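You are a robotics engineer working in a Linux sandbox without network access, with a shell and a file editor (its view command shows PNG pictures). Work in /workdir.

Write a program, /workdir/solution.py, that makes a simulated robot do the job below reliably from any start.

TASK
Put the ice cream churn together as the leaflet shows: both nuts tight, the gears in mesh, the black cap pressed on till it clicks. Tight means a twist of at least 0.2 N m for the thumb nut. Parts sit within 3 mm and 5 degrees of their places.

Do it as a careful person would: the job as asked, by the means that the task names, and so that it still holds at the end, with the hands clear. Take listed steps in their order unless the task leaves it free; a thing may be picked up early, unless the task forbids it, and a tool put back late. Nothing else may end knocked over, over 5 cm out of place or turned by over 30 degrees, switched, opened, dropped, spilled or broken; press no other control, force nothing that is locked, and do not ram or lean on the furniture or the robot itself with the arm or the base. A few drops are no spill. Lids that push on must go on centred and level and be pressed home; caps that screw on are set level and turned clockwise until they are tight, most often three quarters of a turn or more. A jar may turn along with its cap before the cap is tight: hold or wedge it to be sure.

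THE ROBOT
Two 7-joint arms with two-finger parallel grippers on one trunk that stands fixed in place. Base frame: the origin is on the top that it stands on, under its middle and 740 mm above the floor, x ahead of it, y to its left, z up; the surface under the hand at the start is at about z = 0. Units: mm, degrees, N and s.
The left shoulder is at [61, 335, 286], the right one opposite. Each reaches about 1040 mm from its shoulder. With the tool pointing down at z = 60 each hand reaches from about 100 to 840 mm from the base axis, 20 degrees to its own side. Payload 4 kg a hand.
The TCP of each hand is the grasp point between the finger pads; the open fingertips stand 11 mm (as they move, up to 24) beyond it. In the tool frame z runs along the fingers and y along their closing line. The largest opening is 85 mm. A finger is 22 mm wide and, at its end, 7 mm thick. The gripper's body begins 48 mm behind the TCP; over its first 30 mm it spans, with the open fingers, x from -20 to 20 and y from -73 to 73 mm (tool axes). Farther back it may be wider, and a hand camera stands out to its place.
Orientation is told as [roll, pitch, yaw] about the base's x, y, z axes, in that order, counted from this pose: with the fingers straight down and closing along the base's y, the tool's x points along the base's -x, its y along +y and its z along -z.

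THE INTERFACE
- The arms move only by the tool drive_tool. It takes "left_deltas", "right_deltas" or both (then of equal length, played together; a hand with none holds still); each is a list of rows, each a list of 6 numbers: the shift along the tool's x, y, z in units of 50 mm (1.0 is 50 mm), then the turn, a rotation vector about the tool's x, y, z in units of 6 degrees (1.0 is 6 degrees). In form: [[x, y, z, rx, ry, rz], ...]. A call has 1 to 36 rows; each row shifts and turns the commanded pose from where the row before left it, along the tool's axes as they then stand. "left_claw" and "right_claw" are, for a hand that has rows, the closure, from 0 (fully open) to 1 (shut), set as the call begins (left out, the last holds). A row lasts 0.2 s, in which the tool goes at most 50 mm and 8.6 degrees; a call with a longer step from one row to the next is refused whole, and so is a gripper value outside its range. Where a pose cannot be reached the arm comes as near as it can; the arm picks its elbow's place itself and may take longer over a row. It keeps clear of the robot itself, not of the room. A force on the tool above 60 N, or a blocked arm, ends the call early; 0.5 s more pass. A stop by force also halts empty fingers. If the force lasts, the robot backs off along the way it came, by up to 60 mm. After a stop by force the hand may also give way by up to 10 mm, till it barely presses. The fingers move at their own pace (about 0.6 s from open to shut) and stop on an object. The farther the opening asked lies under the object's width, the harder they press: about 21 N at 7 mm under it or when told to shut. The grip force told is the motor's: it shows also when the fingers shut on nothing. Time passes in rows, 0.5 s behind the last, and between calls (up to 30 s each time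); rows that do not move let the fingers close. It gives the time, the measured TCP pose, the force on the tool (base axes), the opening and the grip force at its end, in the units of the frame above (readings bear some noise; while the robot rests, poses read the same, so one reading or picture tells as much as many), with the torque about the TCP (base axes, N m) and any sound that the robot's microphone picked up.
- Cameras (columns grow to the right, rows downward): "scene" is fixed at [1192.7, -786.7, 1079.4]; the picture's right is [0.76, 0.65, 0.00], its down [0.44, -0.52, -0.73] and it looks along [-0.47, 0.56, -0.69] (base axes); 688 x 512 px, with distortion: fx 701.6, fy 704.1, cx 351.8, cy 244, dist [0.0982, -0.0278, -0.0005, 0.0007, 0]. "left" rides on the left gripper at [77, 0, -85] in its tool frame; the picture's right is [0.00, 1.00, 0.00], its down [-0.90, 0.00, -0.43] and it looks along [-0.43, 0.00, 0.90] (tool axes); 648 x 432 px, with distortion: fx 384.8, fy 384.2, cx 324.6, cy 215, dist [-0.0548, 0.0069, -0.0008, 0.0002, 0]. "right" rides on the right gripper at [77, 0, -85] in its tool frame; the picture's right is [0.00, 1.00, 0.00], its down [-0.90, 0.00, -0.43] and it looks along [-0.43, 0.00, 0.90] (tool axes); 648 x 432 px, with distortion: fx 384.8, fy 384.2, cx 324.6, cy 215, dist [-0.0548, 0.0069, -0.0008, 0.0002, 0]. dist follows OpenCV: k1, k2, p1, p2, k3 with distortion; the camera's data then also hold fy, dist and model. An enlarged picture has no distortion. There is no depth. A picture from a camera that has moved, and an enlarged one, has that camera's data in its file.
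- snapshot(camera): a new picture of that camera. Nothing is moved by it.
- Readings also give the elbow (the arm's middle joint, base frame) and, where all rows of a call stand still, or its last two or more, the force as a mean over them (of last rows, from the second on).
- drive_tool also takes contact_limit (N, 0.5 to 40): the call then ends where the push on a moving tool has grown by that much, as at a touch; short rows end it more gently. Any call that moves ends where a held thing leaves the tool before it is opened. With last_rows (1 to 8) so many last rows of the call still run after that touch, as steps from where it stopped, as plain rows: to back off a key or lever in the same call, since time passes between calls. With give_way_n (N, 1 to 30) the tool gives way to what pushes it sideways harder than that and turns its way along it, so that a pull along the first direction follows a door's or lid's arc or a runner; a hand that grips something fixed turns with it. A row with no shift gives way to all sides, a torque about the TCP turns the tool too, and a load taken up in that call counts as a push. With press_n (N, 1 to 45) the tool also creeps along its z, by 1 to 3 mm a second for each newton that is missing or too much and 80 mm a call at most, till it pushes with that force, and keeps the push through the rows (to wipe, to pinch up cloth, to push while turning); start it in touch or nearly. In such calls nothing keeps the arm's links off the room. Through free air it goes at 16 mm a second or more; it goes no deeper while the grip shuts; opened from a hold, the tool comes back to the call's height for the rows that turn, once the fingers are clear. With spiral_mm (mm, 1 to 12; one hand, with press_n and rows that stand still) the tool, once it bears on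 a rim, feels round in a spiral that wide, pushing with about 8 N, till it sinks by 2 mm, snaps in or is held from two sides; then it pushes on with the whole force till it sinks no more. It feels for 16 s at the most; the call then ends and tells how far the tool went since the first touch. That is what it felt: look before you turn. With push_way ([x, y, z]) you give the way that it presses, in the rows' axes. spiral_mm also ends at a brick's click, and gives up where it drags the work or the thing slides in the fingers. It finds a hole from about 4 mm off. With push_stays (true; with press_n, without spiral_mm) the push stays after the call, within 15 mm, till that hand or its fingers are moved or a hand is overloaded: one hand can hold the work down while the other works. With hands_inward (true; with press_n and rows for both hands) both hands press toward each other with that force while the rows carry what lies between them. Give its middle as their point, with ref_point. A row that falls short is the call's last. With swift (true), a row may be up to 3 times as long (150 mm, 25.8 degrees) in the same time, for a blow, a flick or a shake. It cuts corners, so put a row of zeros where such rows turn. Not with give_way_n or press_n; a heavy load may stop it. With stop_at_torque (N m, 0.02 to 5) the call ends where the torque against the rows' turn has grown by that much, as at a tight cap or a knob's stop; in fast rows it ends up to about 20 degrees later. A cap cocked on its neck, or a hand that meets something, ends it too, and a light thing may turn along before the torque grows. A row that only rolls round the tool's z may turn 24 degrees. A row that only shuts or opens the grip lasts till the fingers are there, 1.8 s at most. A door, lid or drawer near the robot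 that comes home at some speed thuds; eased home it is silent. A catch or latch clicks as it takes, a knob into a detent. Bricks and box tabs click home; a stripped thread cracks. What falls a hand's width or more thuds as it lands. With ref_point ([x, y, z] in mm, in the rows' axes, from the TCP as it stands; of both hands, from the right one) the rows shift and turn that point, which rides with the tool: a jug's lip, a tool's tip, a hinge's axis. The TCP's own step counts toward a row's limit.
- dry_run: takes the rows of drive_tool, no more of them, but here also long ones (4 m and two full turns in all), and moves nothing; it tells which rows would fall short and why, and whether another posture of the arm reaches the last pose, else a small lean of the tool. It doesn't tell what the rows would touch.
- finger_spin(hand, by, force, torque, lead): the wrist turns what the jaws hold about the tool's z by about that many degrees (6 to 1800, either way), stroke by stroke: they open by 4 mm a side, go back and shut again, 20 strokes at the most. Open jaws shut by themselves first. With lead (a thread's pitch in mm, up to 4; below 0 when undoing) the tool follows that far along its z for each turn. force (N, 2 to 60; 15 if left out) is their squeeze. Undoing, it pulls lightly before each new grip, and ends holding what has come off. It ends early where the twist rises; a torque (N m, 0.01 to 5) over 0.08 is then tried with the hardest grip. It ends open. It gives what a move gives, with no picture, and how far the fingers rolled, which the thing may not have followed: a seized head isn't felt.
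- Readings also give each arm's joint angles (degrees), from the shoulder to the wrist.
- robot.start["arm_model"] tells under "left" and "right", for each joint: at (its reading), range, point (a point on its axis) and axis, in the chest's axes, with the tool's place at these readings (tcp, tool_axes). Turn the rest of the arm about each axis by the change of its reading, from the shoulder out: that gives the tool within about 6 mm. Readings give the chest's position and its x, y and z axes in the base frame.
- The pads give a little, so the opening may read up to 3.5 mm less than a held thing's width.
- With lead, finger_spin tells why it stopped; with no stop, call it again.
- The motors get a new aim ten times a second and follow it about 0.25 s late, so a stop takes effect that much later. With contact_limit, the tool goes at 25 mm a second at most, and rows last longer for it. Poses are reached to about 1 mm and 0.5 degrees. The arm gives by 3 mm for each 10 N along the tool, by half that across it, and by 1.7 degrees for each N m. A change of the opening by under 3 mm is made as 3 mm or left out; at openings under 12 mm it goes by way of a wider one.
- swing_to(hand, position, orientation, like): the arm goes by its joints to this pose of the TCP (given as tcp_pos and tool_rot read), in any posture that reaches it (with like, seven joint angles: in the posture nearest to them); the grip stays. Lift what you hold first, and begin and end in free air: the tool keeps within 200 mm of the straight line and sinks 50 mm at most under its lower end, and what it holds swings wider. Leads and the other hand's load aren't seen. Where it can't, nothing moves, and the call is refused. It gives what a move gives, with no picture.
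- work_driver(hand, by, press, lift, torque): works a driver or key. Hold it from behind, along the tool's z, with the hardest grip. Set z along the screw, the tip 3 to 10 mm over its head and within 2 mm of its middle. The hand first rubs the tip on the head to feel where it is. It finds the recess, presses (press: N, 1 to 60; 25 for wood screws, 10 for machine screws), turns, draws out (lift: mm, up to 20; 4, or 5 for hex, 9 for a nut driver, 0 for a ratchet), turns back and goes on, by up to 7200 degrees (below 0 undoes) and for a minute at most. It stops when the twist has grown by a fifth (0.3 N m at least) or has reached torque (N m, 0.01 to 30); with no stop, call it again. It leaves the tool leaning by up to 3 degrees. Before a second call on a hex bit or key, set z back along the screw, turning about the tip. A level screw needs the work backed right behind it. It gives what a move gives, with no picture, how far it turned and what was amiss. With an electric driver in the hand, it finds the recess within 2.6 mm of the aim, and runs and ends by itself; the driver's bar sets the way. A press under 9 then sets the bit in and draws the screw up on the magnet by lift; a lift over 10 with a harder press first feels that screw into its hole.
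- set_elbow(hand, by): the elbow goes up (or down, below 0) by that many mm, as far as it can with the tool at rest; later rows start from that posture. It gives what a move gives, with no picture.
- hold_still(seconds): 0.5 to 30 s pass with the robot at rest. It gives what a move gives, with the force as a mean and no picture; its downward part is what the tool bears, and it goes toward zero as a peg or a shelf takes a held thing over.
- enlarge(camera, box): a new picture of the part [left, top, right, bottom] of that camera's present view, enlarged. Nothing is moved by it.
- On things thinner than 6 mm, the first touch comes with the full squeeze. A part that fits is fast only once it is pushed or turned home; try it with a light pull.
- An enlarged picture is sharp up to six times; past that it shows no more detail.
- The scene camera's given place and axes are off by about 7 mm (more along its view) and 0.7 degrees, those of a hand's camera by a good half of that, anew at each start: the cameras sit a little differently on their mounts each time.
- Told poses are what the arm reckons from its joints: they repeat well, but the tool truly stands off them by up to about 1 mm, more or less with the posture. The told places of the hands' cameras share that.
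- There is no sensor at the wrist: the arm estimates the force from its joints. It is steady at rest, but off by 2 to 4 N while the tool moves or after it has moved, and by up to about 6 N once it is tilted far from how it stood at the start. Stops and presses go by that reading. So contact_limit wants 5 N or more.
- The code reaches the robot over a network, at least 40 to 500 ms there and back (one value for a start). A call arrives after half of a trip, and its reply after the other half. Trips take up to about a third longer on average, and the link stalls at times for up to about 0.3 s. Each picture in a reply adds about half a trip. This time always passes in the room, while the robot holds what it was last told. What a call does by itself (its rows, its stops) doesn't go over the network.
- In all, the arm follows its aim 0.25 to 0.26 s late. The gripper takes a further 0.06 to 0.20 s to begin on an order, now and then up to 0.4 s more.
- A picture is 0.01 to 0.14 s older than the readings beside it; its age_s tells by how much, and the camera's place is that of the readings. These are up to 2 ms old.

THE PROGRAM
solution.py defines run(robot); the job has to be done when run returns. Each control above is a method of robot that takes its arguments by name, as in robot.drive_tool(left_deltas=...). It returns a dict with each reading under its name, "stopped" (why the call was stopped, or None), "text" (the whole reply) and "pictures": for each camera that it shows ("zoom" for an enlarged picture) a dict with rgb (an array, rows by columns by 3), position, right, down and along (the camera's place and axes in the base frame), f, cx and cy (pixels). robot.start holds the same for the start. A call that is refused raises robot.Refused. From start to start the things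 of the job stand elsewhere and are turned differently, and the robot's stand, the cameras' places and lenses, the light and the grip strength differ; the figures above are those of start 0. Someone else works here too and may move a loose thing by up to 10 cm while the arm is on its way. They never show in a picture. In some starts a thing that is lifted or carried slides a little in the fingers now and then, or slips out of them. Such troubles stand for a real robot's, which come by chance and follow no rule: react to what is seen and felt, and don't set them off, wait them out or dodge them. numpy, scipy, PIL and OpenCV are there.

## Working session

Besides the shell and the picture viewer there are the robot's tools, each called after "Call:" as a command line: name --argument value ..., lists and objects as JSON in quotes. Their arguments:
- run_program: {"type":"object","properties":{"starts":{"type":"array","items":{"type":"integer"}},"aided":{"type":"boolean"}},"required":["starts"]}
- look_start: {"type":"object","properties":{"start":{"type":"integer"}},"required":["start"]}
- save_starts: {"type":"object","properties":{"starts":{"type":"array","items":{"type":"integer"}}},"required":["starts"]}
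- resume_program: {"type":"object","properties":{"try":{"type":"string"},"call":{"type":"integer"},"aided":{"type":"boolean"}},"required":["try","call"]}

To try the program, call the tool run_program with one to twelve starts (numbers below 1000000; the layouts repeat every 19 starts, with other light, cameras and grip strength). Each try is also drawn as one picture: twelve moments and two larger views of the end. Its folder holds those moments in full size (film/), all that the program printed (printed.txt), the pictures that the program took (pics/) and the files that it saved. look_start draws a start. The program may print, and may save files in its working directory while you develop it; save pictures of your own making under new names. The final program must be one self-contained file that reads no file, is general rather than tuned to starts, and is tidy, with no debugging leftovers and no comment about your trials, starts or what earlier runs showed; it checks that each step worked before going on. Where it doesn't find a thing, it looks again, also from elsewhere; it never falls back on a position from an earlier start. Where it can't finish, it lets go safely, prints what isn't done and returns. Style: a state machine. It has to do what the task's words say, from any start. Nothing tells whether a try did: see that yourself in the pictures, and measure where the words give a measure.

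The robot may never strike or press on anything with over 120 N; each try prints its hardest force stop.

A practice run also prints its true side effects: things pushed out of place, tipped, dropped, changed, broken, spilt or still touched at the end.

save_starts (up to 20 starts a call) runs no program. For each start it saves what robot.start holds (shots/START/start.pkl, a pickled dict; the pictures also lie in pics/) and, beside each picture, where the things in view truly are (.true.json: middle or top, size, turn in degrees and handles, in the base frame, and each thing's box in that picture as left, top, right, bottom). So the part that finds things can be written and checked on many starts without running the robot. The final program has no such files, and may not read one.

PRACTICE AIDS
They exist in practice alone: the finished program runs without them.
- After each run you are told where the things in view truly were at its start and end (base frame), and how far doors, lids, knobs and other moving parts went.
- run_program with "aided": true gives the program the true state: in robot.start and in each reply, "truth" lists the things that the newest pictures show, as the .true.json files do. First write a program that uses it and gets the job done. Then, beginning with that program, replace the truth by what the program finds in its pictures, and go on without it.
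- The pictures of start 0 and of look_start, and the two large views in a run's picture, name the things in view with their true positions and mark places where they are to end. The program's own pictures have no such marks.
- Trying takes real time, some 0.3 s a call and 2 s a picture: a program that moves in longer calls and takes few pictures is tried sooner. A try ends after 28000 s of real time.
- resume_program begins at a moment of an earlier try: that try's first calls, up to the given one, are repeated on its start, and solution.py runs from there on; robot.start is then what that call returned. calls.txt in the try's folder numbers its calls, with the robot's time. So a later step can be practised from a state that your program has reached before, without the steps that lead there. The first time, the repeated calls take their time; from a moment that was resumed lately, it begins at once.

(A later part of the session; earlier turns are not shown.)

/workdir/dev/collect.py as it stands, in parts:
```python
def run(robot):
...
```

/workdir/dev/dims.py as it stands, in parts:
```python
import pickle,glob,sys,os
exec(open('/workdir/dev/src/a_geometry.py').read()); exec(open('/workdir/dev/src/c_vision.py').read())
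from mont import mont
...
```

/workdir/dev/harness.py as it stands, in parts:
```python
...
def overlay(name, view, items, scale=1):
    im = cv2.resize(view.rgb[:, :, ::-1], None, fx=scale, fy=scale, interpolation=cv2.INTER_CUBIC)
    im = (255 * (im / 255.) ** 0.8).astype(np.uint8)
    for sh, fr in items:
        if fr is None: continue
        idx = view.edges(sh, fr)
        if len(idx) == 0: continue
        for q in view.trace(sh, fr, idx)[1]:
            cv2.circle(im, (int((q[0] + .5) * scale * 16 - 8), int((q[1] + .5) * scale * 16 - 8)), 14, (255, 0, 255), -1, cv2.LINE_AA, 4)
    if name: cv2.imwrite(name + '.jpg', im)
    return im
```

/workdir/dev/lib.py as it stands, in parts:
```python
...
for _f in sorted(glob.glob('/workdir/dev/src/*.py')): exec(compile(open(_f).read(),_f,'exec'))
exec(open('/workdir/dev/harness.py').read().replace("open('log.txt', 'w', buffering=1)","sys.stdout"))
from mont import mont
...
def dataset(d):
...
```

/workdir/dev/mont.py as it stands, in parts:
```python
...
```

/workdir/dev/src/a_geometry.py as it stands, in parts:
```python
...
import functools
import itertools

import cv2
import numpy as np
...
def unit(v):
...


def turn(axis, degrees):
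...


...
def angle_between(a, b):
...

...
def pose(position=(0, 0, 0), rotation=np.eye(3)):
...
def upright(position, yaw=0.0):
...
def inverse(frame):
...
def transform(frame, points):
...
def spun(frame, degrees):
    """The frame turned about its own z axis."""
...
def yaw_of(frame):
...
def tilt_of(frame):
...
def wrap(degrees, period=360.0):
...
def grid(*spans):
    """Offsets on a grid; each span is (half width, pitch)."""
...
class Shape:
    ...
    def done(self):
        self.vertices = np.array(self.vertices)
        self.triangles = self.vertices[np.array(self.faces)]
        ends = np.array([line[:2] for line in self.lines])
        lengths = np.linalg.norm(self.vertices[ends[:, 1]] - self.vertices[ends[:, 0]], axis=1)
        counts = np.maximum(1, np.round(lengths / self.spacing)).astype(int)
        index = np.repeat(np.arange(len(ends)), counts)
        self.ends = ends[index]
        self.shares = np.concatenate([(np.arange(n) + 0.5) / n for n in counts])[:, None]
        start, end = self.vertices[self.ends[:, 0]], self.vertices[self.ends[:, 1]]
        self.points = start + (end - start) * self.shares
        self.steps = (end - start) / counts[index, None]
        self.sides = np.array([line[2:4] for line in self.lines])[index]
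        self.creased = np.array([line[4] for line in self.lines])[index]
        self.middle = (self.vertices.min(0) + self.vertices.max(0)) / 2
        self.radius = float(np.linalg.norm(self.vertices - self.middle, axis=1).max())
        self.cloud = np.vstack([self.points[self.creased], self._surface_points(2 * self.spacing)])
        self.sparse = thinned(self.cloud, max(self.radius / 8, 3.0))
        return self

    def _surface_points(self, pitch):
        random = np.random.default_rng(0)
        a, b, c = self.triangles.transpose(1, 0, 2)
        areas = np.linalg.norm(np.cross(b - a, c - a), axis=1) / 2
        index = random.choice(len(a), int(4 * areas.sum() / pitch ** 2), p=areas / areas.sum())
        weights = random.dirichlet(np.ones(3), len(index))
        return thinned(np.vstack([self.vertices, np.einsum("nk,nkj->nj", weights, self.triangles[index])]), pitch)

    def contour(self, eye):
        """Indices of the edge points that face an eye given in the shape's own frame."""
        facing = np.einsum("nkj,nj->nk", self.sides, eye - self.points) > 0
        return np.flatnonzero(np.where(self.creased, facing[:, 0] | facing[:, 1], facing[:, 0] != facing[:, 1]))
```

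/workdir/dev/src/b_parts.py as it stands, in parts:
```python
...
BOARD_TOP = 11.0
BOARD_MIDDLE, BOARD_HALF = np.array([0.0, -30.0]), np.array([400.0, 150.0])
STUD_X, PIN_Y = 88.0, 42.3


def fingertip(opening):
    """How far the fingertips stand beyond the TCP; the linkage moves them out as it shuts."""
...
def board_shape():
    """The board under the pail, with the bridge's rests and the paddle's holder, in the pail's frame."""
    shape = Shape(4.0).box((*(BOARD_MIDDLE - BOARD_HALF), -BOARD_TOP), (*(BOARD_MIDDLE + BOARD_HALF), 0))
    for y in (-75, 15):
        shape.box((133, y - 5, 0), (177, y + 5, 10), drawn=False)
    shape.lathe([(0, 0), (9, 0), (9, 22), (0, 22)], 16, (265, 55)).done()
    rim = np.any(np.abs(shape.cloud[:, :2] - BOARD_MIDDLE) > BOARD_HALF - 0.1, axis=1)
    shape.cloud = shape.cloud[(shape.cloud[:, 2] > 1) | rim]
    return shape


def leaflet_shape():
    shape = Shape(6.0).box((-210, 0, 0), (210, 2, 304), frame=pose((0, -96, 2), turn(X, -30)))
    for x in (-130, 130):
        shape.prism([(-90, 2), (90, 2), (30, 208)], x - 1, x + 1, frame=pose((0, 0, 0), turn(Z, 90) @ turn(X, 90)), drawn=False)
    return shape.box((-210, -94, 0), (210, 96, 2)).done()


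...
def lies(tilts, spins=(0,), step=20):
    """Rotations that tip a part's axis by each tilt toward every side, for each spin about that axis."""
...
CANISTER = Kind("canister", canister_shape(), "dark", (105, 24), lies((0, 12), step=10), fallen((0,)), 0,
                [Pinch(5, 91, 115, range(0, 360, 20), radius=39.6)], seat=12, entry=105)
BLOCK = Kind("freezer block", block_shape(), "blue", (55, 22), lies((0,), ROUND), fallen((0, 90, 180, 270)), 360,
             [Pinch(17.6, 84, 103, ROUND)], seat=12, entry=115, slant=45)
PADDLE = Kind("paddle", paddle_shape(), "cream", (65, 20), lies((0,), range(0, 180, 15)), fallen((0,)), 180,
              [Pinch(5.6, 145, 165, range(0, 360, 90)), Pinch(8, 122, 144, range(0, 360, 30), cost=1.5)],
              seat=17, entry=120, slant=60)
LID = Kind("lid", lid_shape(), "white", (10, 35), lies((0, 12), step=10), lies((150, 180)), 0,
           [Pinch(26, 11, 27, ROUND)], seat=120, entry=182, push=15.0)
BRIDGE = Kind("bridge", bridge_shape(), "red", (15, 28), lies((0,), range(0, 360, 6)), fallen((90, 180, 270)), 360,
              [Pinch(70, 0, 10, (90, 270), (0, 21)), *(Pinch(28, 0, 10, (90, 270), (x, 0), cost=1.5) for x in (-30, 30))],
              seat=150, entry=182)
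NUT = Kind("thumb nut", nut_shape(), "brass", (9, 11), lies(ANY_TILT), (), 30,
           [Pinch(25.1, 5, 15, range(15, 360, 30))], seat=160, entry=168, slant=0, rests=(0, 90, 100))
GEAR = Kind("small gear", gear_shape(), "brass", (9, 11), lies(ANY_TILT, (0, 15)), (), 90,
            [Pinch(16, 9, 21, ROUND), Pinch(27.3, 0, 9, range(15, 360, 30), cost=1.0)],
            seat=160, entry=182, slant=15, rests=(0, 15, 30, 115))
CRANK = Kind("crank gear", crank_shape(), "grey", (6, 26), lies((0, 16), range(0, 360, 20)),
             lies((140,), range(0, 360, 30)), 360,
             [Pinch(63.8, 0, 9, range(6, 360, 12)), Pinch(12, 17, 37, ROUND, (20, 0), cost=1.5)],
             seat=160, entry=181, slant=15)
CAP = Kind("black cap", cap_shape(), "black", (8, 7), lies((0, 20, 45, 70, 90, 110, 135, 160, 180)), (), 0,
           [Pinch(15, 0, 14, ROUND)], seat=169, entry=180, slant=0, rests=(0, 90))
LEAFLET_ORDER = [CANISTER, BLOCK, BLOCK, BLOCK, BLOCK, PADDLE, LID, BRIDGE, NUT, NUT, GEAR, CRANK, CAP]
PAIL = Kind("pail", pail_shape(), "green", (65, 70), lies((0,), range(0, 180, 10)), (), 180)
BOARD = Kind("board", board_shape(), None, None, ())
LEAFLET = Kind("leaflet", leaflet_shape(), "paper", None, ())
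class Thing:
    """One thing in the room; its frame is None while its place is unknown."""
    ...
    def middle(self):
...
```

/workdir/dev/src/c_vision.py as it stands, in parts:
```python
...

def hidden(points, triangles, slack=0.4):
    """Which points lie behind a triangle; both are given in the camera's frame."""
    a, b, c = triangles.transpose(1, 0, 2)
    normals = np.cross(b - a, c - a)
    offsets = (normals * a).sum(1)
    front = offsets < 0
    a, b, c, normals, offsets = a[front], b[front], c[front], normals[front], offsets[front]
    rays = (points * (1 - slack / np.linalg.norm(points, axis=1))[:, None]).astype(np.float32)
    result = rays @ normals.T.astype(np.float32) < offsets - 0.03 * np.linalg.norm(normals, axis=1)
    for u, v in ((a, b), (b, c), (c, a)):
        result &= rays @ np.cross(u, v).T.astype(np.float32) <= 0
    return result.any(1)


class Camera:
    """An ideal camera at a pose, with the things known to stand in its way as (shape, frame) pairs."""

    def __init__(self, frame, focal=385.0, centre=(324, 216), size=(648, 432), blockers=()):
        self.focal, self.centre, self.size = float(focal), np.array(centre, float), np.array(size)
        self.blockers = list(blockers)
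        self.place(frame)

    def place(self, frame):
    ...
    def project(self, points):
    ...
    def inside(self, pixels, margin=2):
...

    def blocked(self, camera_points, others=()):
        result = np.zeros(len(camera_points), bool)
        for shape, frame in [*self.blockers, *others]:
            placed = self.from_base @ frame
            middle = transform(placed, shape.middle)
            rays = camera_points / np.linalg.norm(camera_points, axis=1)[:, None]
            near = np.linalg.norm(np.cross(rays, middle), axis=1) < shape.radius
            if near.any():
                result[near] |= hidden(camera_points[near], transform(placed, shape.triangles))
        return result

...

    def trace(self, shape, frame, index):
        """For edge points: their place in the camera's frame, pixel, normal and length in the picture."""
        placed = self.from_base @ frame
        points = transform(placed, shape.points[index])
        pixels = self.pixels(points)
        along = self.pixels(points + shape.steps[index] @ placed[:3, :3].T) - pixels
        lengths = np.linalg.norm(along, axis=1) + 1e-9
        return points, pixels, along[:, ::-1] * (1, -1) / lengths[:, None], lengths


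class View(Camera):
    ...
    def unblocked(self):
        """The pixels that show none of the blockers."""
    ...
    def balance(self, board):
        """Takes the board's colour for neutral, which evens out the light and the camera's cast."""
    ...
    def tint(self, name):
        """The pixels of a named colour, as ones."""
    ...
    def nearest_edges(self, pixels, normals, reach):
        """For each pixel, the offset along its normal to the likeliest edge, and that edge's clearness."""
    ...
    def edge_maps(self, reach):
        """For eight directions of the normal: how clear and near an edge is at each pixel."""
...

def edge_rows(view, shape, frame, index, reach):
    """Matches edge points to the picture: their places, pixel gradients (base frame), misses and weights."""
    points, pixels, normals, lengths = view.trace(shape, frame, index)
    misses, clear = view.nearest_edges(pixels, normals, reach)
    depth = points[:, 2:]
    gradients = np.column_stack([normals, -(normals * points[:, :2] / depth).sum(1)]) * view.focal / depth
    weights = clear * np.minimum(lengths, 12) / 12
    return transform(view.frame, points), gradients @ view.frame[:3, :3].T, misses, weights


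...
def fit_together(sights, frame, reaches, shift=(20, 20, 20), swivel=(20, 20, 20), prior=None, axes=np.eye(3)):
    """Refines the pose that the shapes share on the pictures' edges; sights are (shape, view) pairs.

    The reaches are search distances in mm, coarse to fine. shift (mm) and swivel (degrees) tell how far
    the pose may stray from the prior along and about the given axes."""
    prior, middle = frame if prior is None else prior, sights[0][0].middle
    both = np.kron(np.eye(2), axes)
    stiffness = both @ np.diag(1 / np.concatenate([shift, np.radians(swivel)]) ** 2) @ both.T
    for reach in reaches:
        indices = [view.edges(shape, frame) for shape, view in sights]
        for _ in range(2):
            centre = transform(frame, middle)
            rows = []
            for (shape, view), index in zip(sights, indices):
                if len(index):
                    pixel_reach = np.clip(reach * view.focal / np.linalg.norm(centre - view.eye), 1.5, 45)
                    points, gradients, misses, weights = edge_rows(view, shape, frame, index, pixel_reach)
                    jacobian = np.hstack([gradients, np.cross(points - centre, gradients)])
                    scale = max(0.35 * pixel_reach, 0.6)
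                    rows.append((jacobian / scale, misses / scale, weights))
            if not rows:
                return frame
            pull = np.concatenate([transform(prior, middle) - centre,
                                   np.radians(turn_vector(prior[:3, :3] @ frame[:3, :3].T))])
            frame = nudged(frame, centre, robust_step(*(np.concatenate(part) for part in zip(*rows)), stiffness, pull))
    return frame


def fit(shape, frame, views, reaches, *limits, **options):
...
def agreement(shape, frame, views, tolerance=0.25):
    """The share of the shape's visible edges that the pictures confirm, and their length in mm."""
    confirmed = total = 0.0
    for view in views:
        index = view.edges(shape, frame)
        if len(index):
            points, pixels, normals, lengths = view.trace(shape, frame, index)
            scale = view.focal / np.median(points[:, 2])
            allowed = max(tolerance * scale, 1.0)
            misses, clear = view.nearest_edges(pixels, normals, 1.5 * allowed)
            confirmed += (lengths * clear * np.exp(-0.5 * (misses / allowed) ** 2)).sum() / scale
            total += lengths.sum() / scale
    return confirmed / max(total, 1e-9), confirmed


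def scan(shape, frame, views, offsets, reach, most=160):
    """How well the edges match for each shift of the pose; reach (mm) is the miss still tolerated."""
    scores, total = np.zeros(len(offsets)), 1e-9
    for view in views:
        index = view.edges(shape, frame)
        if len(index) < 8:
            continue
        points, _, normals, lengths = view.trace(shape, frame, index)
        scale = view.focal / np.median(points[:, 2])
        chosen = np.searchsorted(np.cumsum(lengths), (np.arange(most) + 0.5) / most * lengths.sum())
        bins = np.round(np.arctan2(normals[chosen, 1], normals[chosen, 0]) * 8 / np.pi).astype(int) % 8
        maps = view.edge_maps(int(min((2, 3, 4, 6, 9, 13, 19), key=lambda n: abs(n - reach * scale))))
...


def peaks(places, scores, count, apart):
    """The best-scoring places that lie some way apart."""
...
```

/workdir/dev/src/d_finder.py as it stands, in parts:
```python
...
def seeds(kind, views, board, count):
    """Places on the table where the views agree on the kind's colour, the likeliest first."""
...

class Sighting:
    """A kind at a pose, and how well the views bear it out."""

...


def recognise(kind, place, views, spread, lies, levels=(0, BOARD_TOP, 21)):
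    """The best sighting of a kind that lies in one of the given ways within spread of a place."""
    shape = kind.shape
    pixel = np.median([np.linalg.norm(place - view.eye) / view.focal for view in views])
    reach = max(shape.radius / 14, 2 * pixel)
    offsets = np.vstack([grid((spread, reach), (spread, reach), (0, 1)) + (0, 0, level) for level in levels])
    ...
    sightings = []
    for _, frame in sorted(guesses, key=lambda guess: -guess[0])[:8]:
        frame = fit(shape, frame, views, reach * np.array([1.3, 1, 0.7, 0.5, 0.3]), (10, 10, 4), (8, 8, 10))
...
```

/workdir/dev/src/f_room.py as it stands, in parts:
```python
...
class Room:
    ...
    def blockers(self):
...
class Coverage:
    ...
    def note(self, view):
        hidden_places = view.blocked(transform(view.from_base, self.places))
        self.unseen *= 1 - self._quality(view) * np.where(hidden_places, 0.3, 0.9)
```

```bash
cd /workdir/dev; cat >> src/d_finder.py <<'E'


def find_board(pail, views):
    """The pail looks the same from both sides; the board's edges tell which way round its frame is."""
    return max((pail, spun(pail, 180)), key=lambda frame: agreement(BOARD.shape, frame, views, 2.0)[0])


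def find_leaflet(board, views):
    """The leaflet stands behind the board: its place is where its face covers the most paper and no wood."""
    face = transform(LEAFLET_FACE, grid((205, 20.5), (0, 1), (145, 29)) + (0, 0, 152))
    offsets = (grid((240, 8), (100, 8), (0, 1)) + (0, 290, -BOARD_TOP)) @ board[:3, :3].T + board[:3, 3]
    guesses = []
    for yaw in yaw_of(board) + np.arange(-24, 25, 4):
        places = offsets[:, None] + face @ turn(Z, yaw).T
        scores = np.zeros(len(offsets))
        for view in views:
            pixels = view.project(places)
            columns, rows = np.moveaxis(np.clip(pixels, 0, view.size - 1).astype(int), -1, 0)
            worth = (view.tint("paper") - view.tint("wood")) * view.unblocked()
            scores += (worth[rows, columns] * view.inside(pixels)).sum(1)
        guesses.append((scores.max(), upright(offsets[scores.argmax()], yaw)))
    frame = max(guesses, key=lambda guess: guess[0])[1]
    return fit(LEAFLET.shape, frame, views, (12, 8, 4), (10, 10, 0.1), (0.1, 0.1, 3))
E
python3 - <<'E'
p='/workdir/dev/src/b_parts.py'; s=open(p).read()
s=s.replace('''STUD_X, PIN_Y = 88.0, 42.3
''','''STUD_X, PIN_Y = 88.0, 42.3
PADDLE_HOLDER = (265, 55)
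LEAFLET_FACE = pose((0, -96, 2), turn(X, -30))
''').replace("frame=pose((0, -96, 2), turn(X, -30)))","frame=LEAFLET_FACE)").replace("16, (265, 55)).done()","16, PADDLE_HOLDER).done()")
open(p,'w').write(s)
p='/workdir/dev/src/c_vision.py'; s=open(p).read()
s=s.replace('''                           "paper"''','''                           "wood": (red > 0.2) & (blue < -0.2) & (np.abs(red + blue) < 0.12),
                           "paper"''')
open(p,'w').write(s)
E
cat > f3.py <<'E'
from lib import *
KINDS={k.name:k for k in LEAFLET_ORDER+[PAIL,BOARD,LEAFLET]}
SPREAD={PAIL:45,BLOCK:36,BRIDGE:30,CANISTER:28,PADDLE:30,LID:20,CRANK:16,NUT:10,GEAR:10,CAP:7}
for s in map(int,sys.argv[1:]):
    D,vs=dataset(f'/workdir/runs/007_start{s}')
    th=[Thing(KINDS[n],f) for n,f in D['things']]
    W=[v for v in vs if v.tag=='wide']; own={v:v.blockers[:1] for v in W}
    known=[]; board=None; line=[]; T0=time.time()
    def err(kind,f):
        c=[t for t in th if t.kind is kind]
        if not c: return '?'
        t=min(c,key=lambda t:np.linalg.norm(t.middle()-transform(f,kind.shape.middle)))
        return '%.0f/%.0f/t%.0f:%.0f'%(np.linalg.norm(t.middle()-transform(f,kind.shape.middle)),wrap(yaw_of(f)-yaw_of(t.frame),kind.period) if kind.period else 0,tilt_of(f),tilt_of(t.frame))
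    for kind in [PAIL,BLOCK,BLOCK,BLOCK,BLOCK,BRIDGE,CANISTER,PADDLE,LID,CRANK,NUT,NUT,NUT,CAP]:
        for v in W:
            v.blockers=own[v]+[(t.shape,t.frame) for t in known]
            if board is not None: v.balance(board)
        t0=time.time()
        S=seeds(kind,W,board,3)
        if kind is PADDLE: S=[transform(board,(*PADDLE_HOLDER,70))]+S
        R=[recognise(kind,p,W,SPREAD[kind],kind.usual if kind.shape.radius>30 else lies((0,45,90))) for p in (S[:2] if kind is not NUT else S[:1])]
        b=max(R,key=lambda r:r.match)
        line.append(f'{kind.name[:6]} {err(kind,b.frame)} '+','.join('%.2f'%r.match for r in R))
        known.append(Thing(kind,b.frame))
        if kind is PAIL:
            for v in W: v.blockers=own[v]+[(PAIL.shape,b.frame)]
            board=find_board(b.frame,W)
            for v in W: v.balance(board)
            lf=find_leaflet(board,W); known.append(Thing(LEAFLET,lf)); line.append('board '+err(BOARD,board)+' leaf '+err(LEAFLET,lf))
    print(s,'%.0fs'%(time.time()-T0),' | '.join(line),flush=True)
E
(python3 f3.py 0 1 2 3 5 7 > /tmp/o1 2>&1 &  python3 f3.py 8 9 13 14 15 16 > /tmp/o2 2>&1; wait); cat /tmp/o1 /tmp/o2
```

```text
Still running in the background as job /tmp/bash_jobs.1000/1a9295f11b20 (pid 2650).
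```

```bash
cat /tmp/o1 /tmp/o2; top -bn1 | head -12
```

```text
0 215s pail 1/0/t0:0 0.59,0.08 | board 1/0/t0:0 leaf 1/-0/t0:0 | freeze 1/-0/t0:0 0.65,0.59 | freeze 1/-1/t1:0 0.65,0.59 | freeze 1/0/t1:0 0.59,0.67 | freeze 1/-0/t0:0 0.65,0.65 | bridge 1/0/t0:0 0.65,0.36 | canist 2/0/t13:14 0.70,0.18 | paddle 1/0/t0:0 0.52,0.52 | lid 2/0/t1:0 0.73,0.02 | crank  2/-2/t16:15 0.29,0.14 | thumb  2/0/t1:0 0.75 | thumb  3/5/t2:0 0.77 | thumb  216/-4/t46:0 0.37 | black  2/0/t2:0 0.69,0.34
1 219s pail 1/-0/t0:0 0.61,0.09 | board 1/-0/t0:0 leaf 2/-0/t0:0 | freeze 1/-0/t0:0 0.65,0.67 | freeze 2/-0/t0:0 0.66,0.59 | freeze 1/-0/t1:0 0.59,0.66 | freeze 1/-1/t1:0 0.64,0.64 | bridge 1/-0/t1:0 0.67,0.39 | canist 1/0/t15:15 0.68,0.16 | paddle 2/0/t0:0 0.57,0.57 | lid 1/0/t1:0 0.71,0.28 | crank  1/0/t1:0 0.39,0.16 | thumb  110/2/t41:25 0.46 | thumb  1/-1/t89:90 0.48 | thumb  3/5/t7:25 0.41 | black  1/0/t1:0 0.66,0.13
8 222s pail 1/0/t0:0 0.62,0.10 | board 1/0/t0:0 leaf 3/-1/t0:0 | freeze 1/-0/t1:0 0.56,0.66 | freeze 1/-0/t1:0 0.58,0.64 | freeze 1/1/t0:0 0.68,0.58 | freeze 1/-0/t0:0 0.58,0.58 | bridge 1/0/t0:0 0.68,0.40 | canist 2/0/t0:0 0.63,0.11 | paddle 1/0/t0:0 0.59,0.59 | lid 2/0/t0:0 0.68,0.19 | crank  1/-1/t1:0 0.40,0.16 | thumb  1/-3/t0:0 0.79 | thumb  1/-1/t1:0 0.84 | thumb  211/14/t45:0 0.44 | black  2/0/t2:180 0.69,0.35
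9 227s pail 1/0/t0:0 0.53,0.08 | board 1/0/t0:0 leaf 37/10/t0:0 | freeze 2/0/t0:0 0.63,0.65 | freeze 2/-0/t1:0 0.63,0.62 | freeze 2/0/t0:0 0.62,0.62 | freeze 2/0/t0:0 0.62,0.62 | bridge 1/0/t0:0 0.64,0.36 | canist 1/0/t0:0 0.57,0.10 | paddle 1/-0/t0:0 0.47,0.47 | lid 2/0/t1:0 0.75,0.19 | crank  2/-12/t5:0 0.29,0.18 | thumb  1/0/t1:0 0.68 | thumb  124/-10/t48:0 0.33 | thumb  4/1/t46:65 0.29 | black  1/0/t1:0 0.57,0.55
top - 10:49:25 up  1:32,  0 users,  load average: 3.46, 3.10, 1.83
Tasks: 84 total, 3 running, 81 sleep, 0 d-sleep, 0 stopped, 0 zombie
%Cpu(s):100.0 us,  0.0 sy,  0.0 ni,  0.0 id,  0.0 wa,  0.0 hi,  0.0 si,  0.0 st 
MiB Mem :   3984.7 total,   2146.2 free,   1778.3 used,    281.4 buff/cache     
MiB Swap:      0.0 total,      0.0 free,      0.0 used.   2206.4 avail Mem 

  PID USER      PR  NI    VIRT    RES    SHR S  %CPU  %MEM     TIME+ COMMAND
 2656 agent     20   0 1229580 776264  50736 R  98.8  19.0   9:34.35 python3.13
 2657 agent     20   0 1232988 780012  50712 R  98.8  19.1   9:47.27 python3.13
 2680 agent     20   0    8484   5576   3320 R   4.9   0.1   0:00.01 top
    1 root      10 -10   67516  13456  10128 S   0.0   0.3   0:24.10 process_a+
    2 root      20   0       0      0      0 S   0.0   0.0   0:00.00 kthreadd
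```

```bash
kill -- -$(cat /tmp/bash_jobs.1000/1a9295f11b20/pid); cd /workdir/dev; cat > f4.py <<'E'
from lib import *
import cProfile,pstats
KINDS={k.name:k for k in LEAFLET_ORDER+[PAIL,BOARD,LEAFLET]}
D,vs=dataset(f'/workdir/runs/007_start0')
th=[Thing(KINDS[n],f) for n,f in D['things']]
W=[v for v in vs if v.tag=='wide']
for k in KINDS.values(): print(k.name,len(k.usual),len(k.shape.triangles),len(k.shape.points))
def go():
  for kind,sp in ((BLOCK,36),(CRANK,16),(BRIDGE,30),(PAIL,45)):
    t=[t for t in th if t.kind is kind][0]
    for v in W: v.blockers=v.blockers[:1]+[(u.shape,u.frame) for u in th if u is not t and u.kind is not BOARD]
    t0=time.time(); r=recognise(kind,t.middle(),W,sp,kind.usual); print(kind.name,time.time()-t0,r.match)
cProfile.run('go()','/tmp/p'); pstats.Stats('/tmp/p').sort_stats('tottime').print_stats(12)
E
OMP_NUM_THREADS=1 python3 f4.py | cut -c1-150
```

```text
canister 8 864 6816
freezer block 24 244 1648
paddle 12 240 3464
lid 8 576 1704
bridge 60 152 1316
thumb nut 106 144 624
small gear 212 432 1816
crank gear 108 840 2168
black cap 92 192 1200
pail 18 1248 7272
board 0 112 1240
leaflet 0 56 900
freezer block 6.954128265380859 0.6504424129812726
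crank gear 14.852715253829956 0.2912431355425847
bridge 8.686198472976685 0.6480823764290575
pail 13.179254055023193 0.5927371207961937
Sun Dec 27 10:50:27 2026    /tmp/p

         8028187 function calls in 43.673 seconds

   Ordered by: internal time
   List reduced from 186 to 12 due to restriction <12>

   ncalls  tottime  percall  cumtime  percall filename:lineno(function)
     9835   12.667    0.001   18.636    0.002 /workdir/dev/src/c_vision.py:5(hidden)
   174009    5.835    0.000    5.835    0.000 {method 'reduce' of 'numpy.ufunc' objects}
    55938    2.119    0.000    2.157    0.000 /workdir/dev/src/a_geometry.py:56(transform)
     2412    1.813    0.001   29.951    0.012 /workdir/dev/src/c_vision.py:45(blocked)
      210    1.740    0.008   23.560    0.112 /workdir/dev/src/c_vision.py:240(scan)
     8930    1.676    0.000    1.676    0.000 /workdir/dev/src/c_vision.py:30(pixels)
     1837    1.161    0.001    2.891    0.002 /workdir/dev/src/c_vision.py:135(nearest_edges)
     3674    0.775    0.000    0.775    0.000 {remap}
```

```bash
cd /workdir/dev; python3 - <<'E'
p='src/a_geometry.py'; s=open(p).read()
s=s.replace('''        self.triangles = self.vertices[np.array(self.faces)]
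''','''        self.triangles = self.vertices[np.array(self.faces)]
        following = np.roll(self.triangles, -1, 1)
        self.moments, self.spans = np.cross(self.triangles, following), self.triangles - following
        self.areas = np.linalg.norm(self.moments.sum(1), axis=1) / 2
        self.normals = self.moments.sum(1) / (2 * self.areas[:, None] + 1e-12)
        self.levels = (self.normals * self.triangles[:, 0]).sum(1)
''')
s=s.replace('''        a, b, c = self.triangles.transpose(1, 0, 2)
        areas = np.linalg.norm(np.cross(b - a, c - a), axis=1) / 2
        index = random.choice(len(a), int(4 * areas.sum() / pitch ** 2), p=areas / areas.sum())
''','''        index = random.choice(len(self.areas), int(4 * self.areas.sum() / pitch ** 2), p=self.areas / self.areas.sum())
''')
s=s.replace('''        self.sides = np.array([line[2:4] for line in self.lines])[index]
''','''        self.sides = np.array([line[2:4] for line in self.lines])[index].transpose(1, 0, 2).copy()
        self.side_levels = (self.sides * self.points).sum(2)
''')
i=s.index('        facing = np.einsum(')
s=s[:i]+'''        one, other = self.sides @ eye > self.side_levels
        return np.flatnonzero(np.where(self.creased, one | other, one != other))

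    def hides(self, eye, points, slack=0.4):
        """Which points the shape hides from an eye; both are given in the shape's own frame."""
        rays = points - eye
        lengths = np.sqrt(np.einsum("ij,ij->i", rays, rays))
        rays /= lengths[:, None]
        aim = unit(rays.mean(0))
        cone = np.sqrt(max(2 - 2 * (rays @ aim).min(), 0))
        if angle_between(aim, self.middle - eye) > np.degrees(1.1 * cone + 1.6 * self.radius / np.linalg.norm(self.middle - eye)):
            return np.zeros(len(points), bool)
        depths = self.levels - self.normals @ eye
        faces = np.flatnonzero(depths < 0)
        walls = self.moments[faces] + self.spans[faces] @ ((0, eye[2], -eye[1]), (-eye[2], 0, eye[0]), (eye[1], -eye[0], 0))
        near = np.all(walls @ aim <= cone * np.sqrt(np.einsum("ijk,ijk->ij", walls, walls)), axis=1)
        faces, walls, rays = faces[near], walls[near].astype(np.float32), rays.astype(np.float32)
        behind = (rays * (lengths[:, None] - slack)).astype(np.float32) @ self.normals[faces].T.astype(np.float32)
        covered = behind < (depths[faces] - 0.03).astype(np.float32)
        for side in range(3):
            covered &= rays @ walls[:, side].T <= 0
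        return covered.any(1)
'''
open(p,'w').write(s)
p='src/c_vision.py'; s=open(p).read()
i=s.index('def hidden('); j=s.index('class Camera:')
s=s[:i]+s[j:]
i=s.index('    def blocked('); j=s.index('    def trace(')
s=s[:i]+'''    def blocked(self, points, others=()):
        result = np.zeros(len(points), bool)
        for shape, frame in [*others, *self.blockers]:
            if not result.all():
                result[~result] = shape.hides((self.eye - frame[:3, 3]) @ frame[:3, :3],
                                              (points[~result] - frame[:3, 3]) @ frame[:3, :3])
        return result

    def edges(self, shape, frame, most=900):
        """The shape's edge points that this view shows: their indices, and how many points each stands for."""
        placed = self.from_base @ frame
        index = shape.contour(inverse(placed)[:3, 3])
        points = transform(placed, shape.points[index])
        index = index[(points[:, 2] > 20) & self.inside(self.pixels(points), 3)]
        stride = max(len(index) / most, 1)
        index = index[(np.arange(int(len(index) / stride)) * stride).astype(int)]
        return index[~self.blocked(transform(frame, shape.points[index]), [(shape, frame)])], stride

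'''+s[j:]
s=s.replace('''    def trace(self, shape, frame, index):
        """For edge points: their place in the camera's frame, pixel, normal and length in the picture."""
''','''    def trace(self, shape, frame, index, stride):
        """For edge points: their place in the camera's frame, pixel, normal and length in the picture."""
''').replace("along[:, ::-1] * (1, -1) / lengths[:, None], lengths\n","along[:, ::-1] * (1, -1) / lengths[:, None], lengths * stride\n")
s=s.replace('''def edge_rows(view, shape, frame, index, reach):''','''def edge_rows(view, shape, frame, edges, reach):''').replace('''    points, pixels, normals, lengths = view.trace(shape, frame, index)
    misses, clear = view.nearest_edges(pixels, normals, reach)''','''    points, pixels, normals, lengths = view.trace(shape, frame, *edges)
    misses, clear = view.nearest_edges(pixels, normals, reach)''')
s=s.replace('''        indices = [view.edges(shape, frame) for shape, view in sights]''','''        visible = [view.edges(shape, frame) for shape, view in sights]''').replace('''            for (shape, view), index in zip(sights, indices):
                if len(index):''','''            for (shape, view), edges in zip(sights, visible):
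                if len(edges[0]):''').replace("edge_rows(view, shape, frame, index, pixel_reach)","edge_rows(view, shape, frame, edges, pixel_reach)")
s=s.replace('''        index = view.edges(shape, frame)
        if len(index):
            points, pixels, normals, lengths = view.trace(shape, frame, index)
''','''        edges = view.edges(shape, frame)
        if len(edges[0]):
            points, pixels, normals, lengths = view.trace(shape, frame, *edges)
''')
i=s.index('def scan('); j=s.index('def peaks(')
s=s[:i]+'''def scan(shape, frame, views, offsets, reach):
    """How well the edges match for each shift of the pose, and their length; reach (mm) is the miss tolerated."""
    scores, total = np.zeros(len(offsets)), 1e-9
    for view in views:
        edges = view.edges(shape, frame, 260)
        if len(edges[0]) < 8:
            continue
        points, _, normals, lengths = view.trace(shape, frame, *edges)
        scale = view.focal / points[:, 2].mean()
        bins = np.round(np.arctan2(normals[:, 1], normals[:, 0]) * 8 / np.pi).astype(np.int32) % 8
        maps = view.edge_maps(int(min((2, 3, 4, 6, 9, 13, 19), key=lambda n: abs(n - reach * scale))))
        x, y, z = points.T.astype(np.float32)[:, None] + (offsets @ view.frame[:3, :3]).T.astype(np.float32)[..., None]
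        z = np.float32(view.focal) / np.maximum(z, 1)
        columns, rows = (np.clip(flat * z + np.float32(centre + 0.5), 0, int(size) - 1).astype(np.int32)
                         for flat, centre, size in zip((x, y), view.centre, view.size))
        scores += maps[bins, rows, columns].astype(np.float32) @ (lengths / scale).astype(np.float32)
        total += lengths.sum() / scale
    return scores / total, total


'''+s[j:]
open(p,'w').write(s)
p='src/f_room.py'; s=open(p).read()
s=s.replace("view.blocked(transform(view.from_base, self.places))","view.blocked(self.places)")
open(p,'w').write(s)
p='harness.py'; s=open(p).read()
s=s.replace('''        if len(idx) == 0: continue
        for q in view.trace(sh, fr, idx)[1]:''','''        if len(idx[0]) == 0: continue
        for q in view.trace(sh, fr, *idx)[1]:''')
open(p,'w').write(s)
E
OMP_NUM_THREADS=1 python3 f4.py | cut -c1-150 | tail -26
```

```text
freezer block 4.053569316864014 0.6504424129812726
crank gear 5.6796252727508545 0.2901919404155506
bridge 7.37087607383728 0.6480823764290575
pail 6.506530046463013 0.5906652245532383
Sun Dec 27 10:51:38 2026    /tmp/p

         3553602 function calls in 23.611 seconds

   Ordered by: internal time
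   List reduced from 184 to 12 due to restriction <12>

   ncalls  tottime  percall  cumtime  percall filename:lineno(function)
    34092    6.965    0.000   12.422    0.000 /workdir/dev/src/a_geometry.py:217(hides)
   150038    3.055    0.000    3.055    0.000 {method 'reduce' of 'numpy.ufunc' objects}
      210    1.484    0.007   11.001    0.052 /workdir/dev/src/c_vision.py:224(scan)
     2412    1.468    0.001   14.103    0.006 /workdir/dev/src/c_vision.py:31(blocked)
     1848    0.775    0.000    1.970    0.001 /workdir/dev/src/c_vision.py:119(nearest_edges)
      948    0.716    0.001    3.159    0.003 /workdir/dev/src/c_vision.py:135(edge_maps)
     3696    0.569    0.000    0.569    0.000 {remap}
    48149    0.522    0.000    0.522    0.000 {built-in method numpy._core._multiarray_umath.c_einsum}
   102276    0.419    0.000    1.378    0.000 /workdir/dev/src/a_geometry.py:15(unit)
    34092    0.380    0.000    1.733    0.000 /workdir/dev/src/a_geometry.py:29(angle_between)
    87989    0.341    0.000    0.341    0.000 {method 'astype' of 'numpy.ndarray' objects}
```

```bash
cd /workdir/dev; python3 - <<'E'
p='src/a_geometry.py'; s=open(p).read()
i=s.index('    def hides(')
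s=s[:i]+'''    def hides(self, eye, rays, lengths, aim, cone):
        """Which rays from an eye meet the shape within their lengths. They all lie within cone (radians)
        of the aim; everything is given in the shape's own frame."""
        depths = self.levels - self.normals @ eye
        faces = np.flatnonzero(depths < 0)
        skew = np.array([(0, eye[2], -eye[1]), (-eye[2], 0, eye[0]), (eye[1], -eye[0], 0)])
        walls = self.moments[faces] + (self.spans[faces].reshape(-1, 3) @ skew).reshape(-1, 3, 3)
        beside = walls @ aim > cone * np.sqrt(np.einsum("ijk,ijk->ij", walls, walls))
        near = ~(beside[:, 0] | beside[:, 1] | beside[:, 2])
        faces, walls, rays = faces[near], walls[near].astype(np.float32), rays.T.astype(np.float32)
        reached = self.normals[faces].astype(np.float32) @ (rays * lengths.astype(np.float32))
        covered = reached < (depths[faces, None] - 0.03).astype(np.float32)
        for side in range(3):
            covered &= walls[:, side] @ rays <= 0
        return covered.any(0)
'''
open(p,'w').write(s)
p='src/c_vision.py'; s=open(p).read()
i=s.index('    def blocked('); j=s.index('    def edges(')
s=s[:i]+'''    def blocked(self, points, others=()):
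        """Which points are hidden by the blockers or by other (shape, frame) pairs."""
        result = np.zeros(len(points), bool)
        if not len(points):
            return result
        lengths = np.linalg.norm(points - self.eye, axis=1)
        rays = (points - self.eye) / lengths[:, None]
        aim = unit(rays.mean(0))
        cone = math.acos(min((rays @ aim).min(), 1))
        for shape, frame in [*others, *self.blockers]:
            axes = frame[:3, :3]
            eye, way = (self.eye - frame[:3, 3]) @ axes, aim @ axes
            to_middle = shape.middle - eye
            distance = math.sqrt(to_middle @ to_middle)
            if distance < shape.radius or (math.acos(min(way @ to_middle / distance, 1))
                                           < cone + math.asin(shape.radius / distance)):
                result |= shape.hides(eye, rays @ axes, lengths - 0.4, way, cone)
        return result

'''+s[j:]
open(p,'w').write(s)
p='src/a_geometry.py'; s=open(p).read()
s=s.replace("import itertools\n","import itertools\nimport math\n")
open(p,'w').write(s)
p='src/d_finder.py'; s=open(p).read()
s=s.replace('''class Sighting:''','''def best_views(views, place, radius, count=3):
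    """The views that show the most of a ball round a place."""
    ball = place + grid((radius, radius / 2), (radius, radius / 2), (0, 1)) * 0.8
    shares = [np.mean(view.inside(view.project(ball)) & ~view.blocked(ball)) / np.linalg.norm(view.eye - place)
              for view in views]
    return [views[index] for index in np.argsort(shares)[::-1][:count] if shares[index] > 0.3 * max(shares)]


class Sighting:''')
s=s.replace('''    shape = kind.shape
    pixel =''','''    shape = kind.shape
    views = best_views(views, place, shape.radius) or views[:1]
    pixel =''')
s=s.replace("sorted(guesses, key=lambda guess: -guess[0])[:8]","sorted(guesses, key=lambda guess: -guess[0])[:3 + len(lies) // 25]")
open(p,'w').write(s)
E
OMP_NUM_THREADS=1 python3 f4.py | cut -c1-150 | tail -26 | head -18; export OMP_NUM_THREADS=1;  (timeout 500 python3 f3.py 2 3 5 7 > /tmp/o1 2>&1 & timeout 500 python3 f3.py 13 14 15 16 > /tmp/o2 2>&1; wait); cat /tmp/o1 /tmp/o2
```

```text
freezer block 1.821232557296753 0.6660812017524136
crank gear 1.8391773700714111 0.3123902386204295
bridge 2.63000750541687 0.6364575266085769
pail 1.858208179473877 0.5845550091498867
Sun Dec 27 10:52:13 2026    /tmp/p

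         408007 function calls in 8.149 seconds

   Ordered by: internal time
   List reduced from 193 to 12 due to restriction <12>

   ncalls  tottime  percall  cumtime  percall filename:lineno(function)
     3871    1.744    0.000    2.068    0.001 /workdir/dev/src/a_geometry.py:218(hides)
    12306    1.291    0.000    1.291    0.000 {method 'reduce' of 'numpy.ufunc' objects}
      210    1.203    0.006    5.464    0.026 /workdir/dev/src/c_vision.py:235(scan)
      522    0.501    0.001    2.325    0.004 /workdir/dev/src/c_vision.py:146(edge_maps)
      828    0.332    0.000    2.530    0.003 /workdir/dev/src/c_vision.py:31(blocked)
      517    0.278    0.001    0.704    0.001 /workdir/dev/src/c_vision.py:130(nearest_edges)
2 40s pail 1/-0/t0:0 0.65,0.12 | board 1/-0/t0:0 leaf 8/0/t0:0 | freeze 1/0/t1:0 0.66,0.60 | freeze 2/0/t0:0 0.71,0.60 | freeze 2/-0/t0:0 0.60,0.71 | freeze 2/-0/t0:0 0.62,0.66 | bridge 1/-0/t0:0 0.73,0.43 | canist 2/0/t0:0 0.73,0.16 | paddle 1/-0/t0:0 0.61,0.36 | lid 2/0/t1:0 0.73,0.21 | crank  2/-0/t3:0 0.44,0.08 | thumb  1/6/t1:0 0.69 | thumb  153/5/t44:0 0.43 | thumb  1/14/t1:0 0.84 | black  1/0/t2:0 0.72,0.32
3 38s pail 0/-0/t0:0 0.55,0.10 | board 1/-0/t0:0 leaf 1/1/t0:0 | freeze 1/-0/t0:0 0.65,0.62 | freeze 1/-1/t0:0 0.62,0.60 | freeze 1/0/t0:0 0.60,0.62 | freeze 2/0/t1:0 0.61,0.61 | bridge 1/0/t1:0 0.68,0.37 | canist 2/0/t0:0 0.62,0.11 | paddle 1/-0/t0:0 0.52,0.52 | lid 1/0/t1:0 0.68,0.19 | crank  3/-9/t5:0 0.27,0.09 | thumb  1/-1/t1:0 0.73 | thumb  209/5/t42:0 0.43 | thumb  2/12/t44:90 0.56 | black  2/0/t92:0 0.55,0.34
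5 30s pail 0/0/t0:0 0.61,0.07 | board 0/0/t0:0 leaf 3/0/t0:0 | freeze 0/-1/t1:0 0.65,0.63 | freeze 2/1/t0:0 0.63,0.65 | freeze 1/0/t1:0 0.63,0.66 | freeze 2/-0/t0:0 0.64,0.54 | bridge 1/0/t1:0 0.66,0.33 | canist 4/0/t9:10 0.70,0.16 | paddle 1/0/t0:0 0.57,0.57 | lid 1/0/t2:0 0.69,0.22 | crank  2/-0/t1:0 0.37,0.11 | thumb  3/1/t1:0 0.73 | thumb  2/8/t2:0 0.81 | thumb  81/-8/t46:0 0.35 | black  2/0/t1:0 0.67,0.21
7 29s pail 2/0/t0:0 0.64,0.11 | board 1/0/t0:0 leaf 18/-0/t0:0 | freeze 1/1/t0:0 0.71,0.66 | freeze 2/-0/t1:0 0.66,0.70 | freeze 2/-0/t0:0 0.67,0.65 | freeze 2/1/t0:0 0.65,0.65 | bridge 1/0/t0:0 0.72,0.39 | canist 2/0/t1:0 0.78,0.14 | paddle 2/0/t0:0 0.58,0.56 | lid 2/0/t12:13 0.70,0.22 | crank  1/-0/t0:0 0.42,0.08 | thumb  1/12/t1:0 0.82 | thumb  2/-0/t1:0 0.79 | thumb  141/4/t43:0 0.41 | black  1/0/t1:0 0.74,0.36
13 34s pail 2/-0/t0:0 0.56,0.07 | board 2/-0/t0:0 leaf 2/-0/t0:0 | freeze 2/0/t0:0 0.65,0.65 | freeze 2/-0/t0:0 0.64,0.65 | freeze 1/0/t0:0 0.69,0.64 | freeze 2/0/t0:0 0.64,0.64 | bridge 2/0/t0:0 0.69,0.30 | canist 4/0/t2:0 0.57,0.13 | paddle 2/-0/t1:0 0.58,0.58 | lid 2/0/t1:0 0.78,0.16 | crank  2/-1/t1:0 0.33,0.05 | thumb  2/6/t27:24 0.69 | thumb  1/-12/t1:0 0.79 | thumb  233/-7/t43:0 0.50 | black  2/0/t2:0 0.61,0.15
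14 32s pail 2/0/t0:0 0.53,0.08 | board 3/0/t0:0 leaf 2/-1/t0:0 | freeze 2/-0/t0:0 0.58,0.58 | freeze 2/-0/t0:0 0.64,0.58 | freeze 3/1/t1:0 0.58,0.61 | freeze 3/-0/t1:0 0.63,0.63 | bridge 2/0/t1:0 0.66,0.34 | canist 2/0/t1:0 0.53,0.12 | paddle 2/0/t0:0 0.49,0.54 | lid 3/0/t2:0 0.70,0.39 | crank  1/-0/t2:0 0.25,0.06 | thumb  1/-8/t2:0 0.77 | thumb  2/12/t1:0 0.49 | thumb  75/-11/t46:0 0.44 | black  1/0/t90:0 0.55,0.40
15 33s pail 1/-0/t0:0 0.56,0.12 | board 1/-0/t0:0 leaf ? | freeze 1/0/t0:0 0.65,0.64 | freeze 1/-0/t0:0 0.64,0.65 | freeze 1/-0/t0:0 0.64,0.63 | freeze 2/-0/t0:0 0.63,0.65 | bridge 0/0/t2:0 0.66,0.37 | canist 1/0/t0:0 0.62,0.56 | paddle 0/0/t0:0 0.49,0.49 | lid 1/0/t13:12 0.66,0.05 | crank  3/-12/t8:0 0.29,0.21 | thumb  1/-1/t1:0 0.75 | thumb  1/-3/t0:0 0.69 | thumb  236/-10/t45:0 0.52 | black  2/0/t90:0 0.57,0.22
16 32s pail 2/0/t0:0 0.59,0.10 | board 2/0/t0:0 leaf 3/0/t0:0 | freeze 3/-1/t1:0 0.62,0.67 | freeze 2/0/t1:0 0.69,0.62 | freeze 2/-1/t1:0 0.62,0.64 | freeze 3/-1/t2:0 0.65,0.65 | bridge 2/0/t1:0 0.71,0.38 | canist 2/0/t1:0 0.69,0.15 | paddle 2/0/t0:0 0.54,0.54 | lid 3/0/t1:0 0.70,0.36 | crank  2/-10/t14:18 0.33,0.16 | thumb  119/1/t43:0 0.50 | thumb  2/7/t2:0 0.76 | thumb  120/10/t45:0 0.52 | black  2/0/t3:0 0.67,0.41
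```

```bash
cd /workdir/dev; cat > f5.py <<'E'
from lib import *
KINDS={k.name:k for k in LEAFLET_ORDER+[PAIL,BOARD,LEAFLET]}
rng=np.random.default_rng(1)
for s in map(int,sys.argv[1:]):
    D,vs=dataset(f'/workdir/runs/007_start{s}')
    th=[Thing(KINDS[n],f) for n,f in D['things']]; line=[]; T0=time.time(); ims=[]
    for i,t in enumerate(th):
        V=[v for v in vs if v.tag==f'{t.kind.name}:{i}']
        if not V or t.kind not in (NUT,GEAR,CAP,CRANK): continue
        for v in V: v.blockers=v.blockers[:1]+[(u.shape,u.frame) for u in th if u.kind in (PAIL,BLOCK,BRIDGE,PADDLE,LEAFLET)]
        p=t.middle()+np.append(rng.uniform(-5,5,2),0)
        R=[recognise(k,p,V,16 if k is CRANK else 9,k.usual,(0,11)) for k in ((NUT,GEAR) if t.kind.tint=='brass' else (t.kind,))]
        b=max(R,key=lambda r:r.merit)
        flip=recognise(b.kind,p,V,9,[r for r in b.kind.usual if r[:,2]@b.frame[:3,2]<0.5],(0,11)) if b.kind is not CRANK else b
        line.append('%s%s e%.1f t%.0f:%.0f '%(t.kind.name[-4:],'' if b.kind is t.kind else ' WRONG',np.linalg.norm(transform(b.frame,b.kind.shape.middle)-t.middle()),tilt_of(b.frame),tilt_of(t.frame))+' '.join('%.2f(%.0f)'%(r.match,r.merit) for r in R+[flip]))
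        for v in V:
            im=overlay(None,v,[(b.kind.shape,b.frame)]); c=v.project(t.middle()).astype(int); h=int(t.shape.radius*1.25*v.focal/np.linalg.norm(v.eye-t.middle()))
            im=cv2.copyMakeBorder(im,h,h,h,h,0); ims.append(cv2.resize(im[c[1]:c[1]+2*h,c[0]:c[0]+2*h],(190,190),interpolation=cv2.INTER_AREA))
    cv2.imwrite(f'/tmp/c{s}.png',np.hstack(ims+[ims[0]*0]*(10-len(ims))))
    print(s,'%.0fs'%(time.time()-T0),' | '.join(line),flush=True)
E
export OMP_NUM_THREADS=1;  (timeout 560 python3 f5.py 0 1 2 3 5 7 > /tmp/o1 2>&1 & timeout 560 python3 f5.py 8 9 13 14 15 16 > /tmp/o2 2>&1; wait); cat /tmp/o1 /tmp/o2; python3 mont.py 1 1900 /tmp/c{0,1,2,3,8,9,13,16}.png
```

```text
0 29s gear e0.7 t37:37 0.26(-48) 0.76(422) 0.23(-133) | gear e0.5 t15:15 0.72(883) 0.72(883) |  nut e0.5 t1:0 0.84(203) 0.17(-218) 0.45(51) |  nut e0.6 t0:0 0.86(232) 0.12(-252) 0.50(92) |  cap e0.8 t1:0 0.78(134) 0.67(99)
1 24s gear e1.3 t0:0 0.29(-36) 0.71(346) 0.61(228) | gear e1.4 t0:0 0.60(582) 0.60(582) |  nut e0.9 t25:25 0.80(199) 0.16(-247) 0.37(-2) |  nut e2.4 t85:90 0.41(19) 0.22(-175) 0.29(-42) |  cap e1.3 t1:0 0.77(129) 0.66(97)
2 32s gear e1.3 t115:115 0.28(-39) 0.83(519) 0.44(71) | gear e1.4 t0:0 0.68(796) 0.68(796) |  nut e1.1 t0:0 0.91(261) 0.14(-264) 0.30(-46) |  nut e1.3 t0:0 0.91(251) 0.11(-263) 0.26(-80) |  cap e0.9 t1:0 0.78(137) 0.62(84)
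3 35s gear e0.2 t1:0 0.25(-60) 0.57(201) 0.56(169) | gear e0.3 t0:0 0.53(386) 0.53(386) |  nut e0.0 t0:0 0.81(196) 0.15(-224) 0.27(-46) |  nut e0.8 t90:90 0.75(191) 0.17(-195) 0.53(76) |  cap e0.6 t0:0 0.65(92) 0.57(64)
5 35s gear e0.5 t40:39 0.24(-74) 0.64(305) 0.26(-128) | gear e0.5 t0:0 0.53(401) 0.53(401) |  nut e0.8 t3:0 0.70(152) 0.12(-283) 0.40(20) |  nut e0.4 t0:0 0.89(252) 0.11(-262) 0.32(-27) |  cap e0.8 t0:0 0.56(60) 0.52(47)
7 25s gear e1.4 t0:0 0.27(-42) 0.52(159) 0.39(19) | gear e1.4 t0:0 0.69(807) 0.69(807) |  nut e1.4 t0:0 0.83(207) 0.14(-233) 0.30(-52) |  nut e1.8 t0:0 0.63(117) 0.10(-261) 0.24(-90) |  cap e1.5 t2:0 0.73(122) 0.57(67)
8 31s gear e1.1 t0:0 0.27(-67) 0.59(223) 0.54(166) | gear e0.8 t0:0 0.72(882) 0.72(882) |  nut e0.4 t0:0 0.90(231) 0.15(-258) 0.40(13) |  nut e0.4 t0:0 0.84(218) 0.12(-289) 0.27(-68) |  cap e0.3 t180:180 0.72(119) 0.70(109)
9 24s gear e0.2 t0:0 0.22(-95) 0.63(262) 0.58(205) | gear e0.7 t0:0 0.58(525) 0.58(525) |  nut e0.4 t0:0 0.80(200) 0.12(-296) 0.21(-75) |  nut e0.4 t65:65 0.87(220) 0.20(-202) 0.51(77) |  cap e0.2 t1:0 0.70(114) 0.47(32)
13 32s gear e2.3 t0:0 0.20(-87) 0.67(322) 0.61(250) | gear e1.5 t0:0 0.62(640) 0.62(640) |  nut e0.5 t24:24 0.90(242) 0.11(-264) 0.50(90) |  nut e0.7 t0:0 0.91(243) 0.11(-269) 0.51(91) |  cap e1.1 t0:0 0.83(155) 0.70(109)
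14 38s gear e1.3 t2:0 0.25(-81) 0.50(128) 0.46(82) | gear e0.2 t0:0 0.55(432) 0.55(432) |  nut e1.5 t3:0 0.64(125) 0.15(-264) 0.29(-61) |  nut e0.3 t0:0 0.66(134) 0.11(-293) 0.23(-57) |  cap e0.7 t0:0 0.52(49) 0.49(38)
15 37s gear e1.5 t115:115 0.27(-47) 0.78(460) 0.36(-12) | gear e0.4 t0:0 0.49(279) 0.49(279) |  nut e0.9 t1:0 0.85(221) 0.12(-274) 0.26(-72) |  nut e0.7 t1:0 0.82(204) 0.11(-210) 0.39(5) |  cap e0.5 t0:0 0.80(144) 0.66(96)
16 23s gear e1.5 t1:0 0.25(-56) 0.56(195) 0.47(100) | gear e2.5 t18:18 0.62(636) 0.62(636) |  nut e1.3 t179:180 0.68(211) 0.16(-247) 0.52(69) |  nut e1.7 t0:0 0.90(246) 0.15(-243) 0.36(-6) |  cap e1.8 t0:0 0.84(157) 0.71(111)
```

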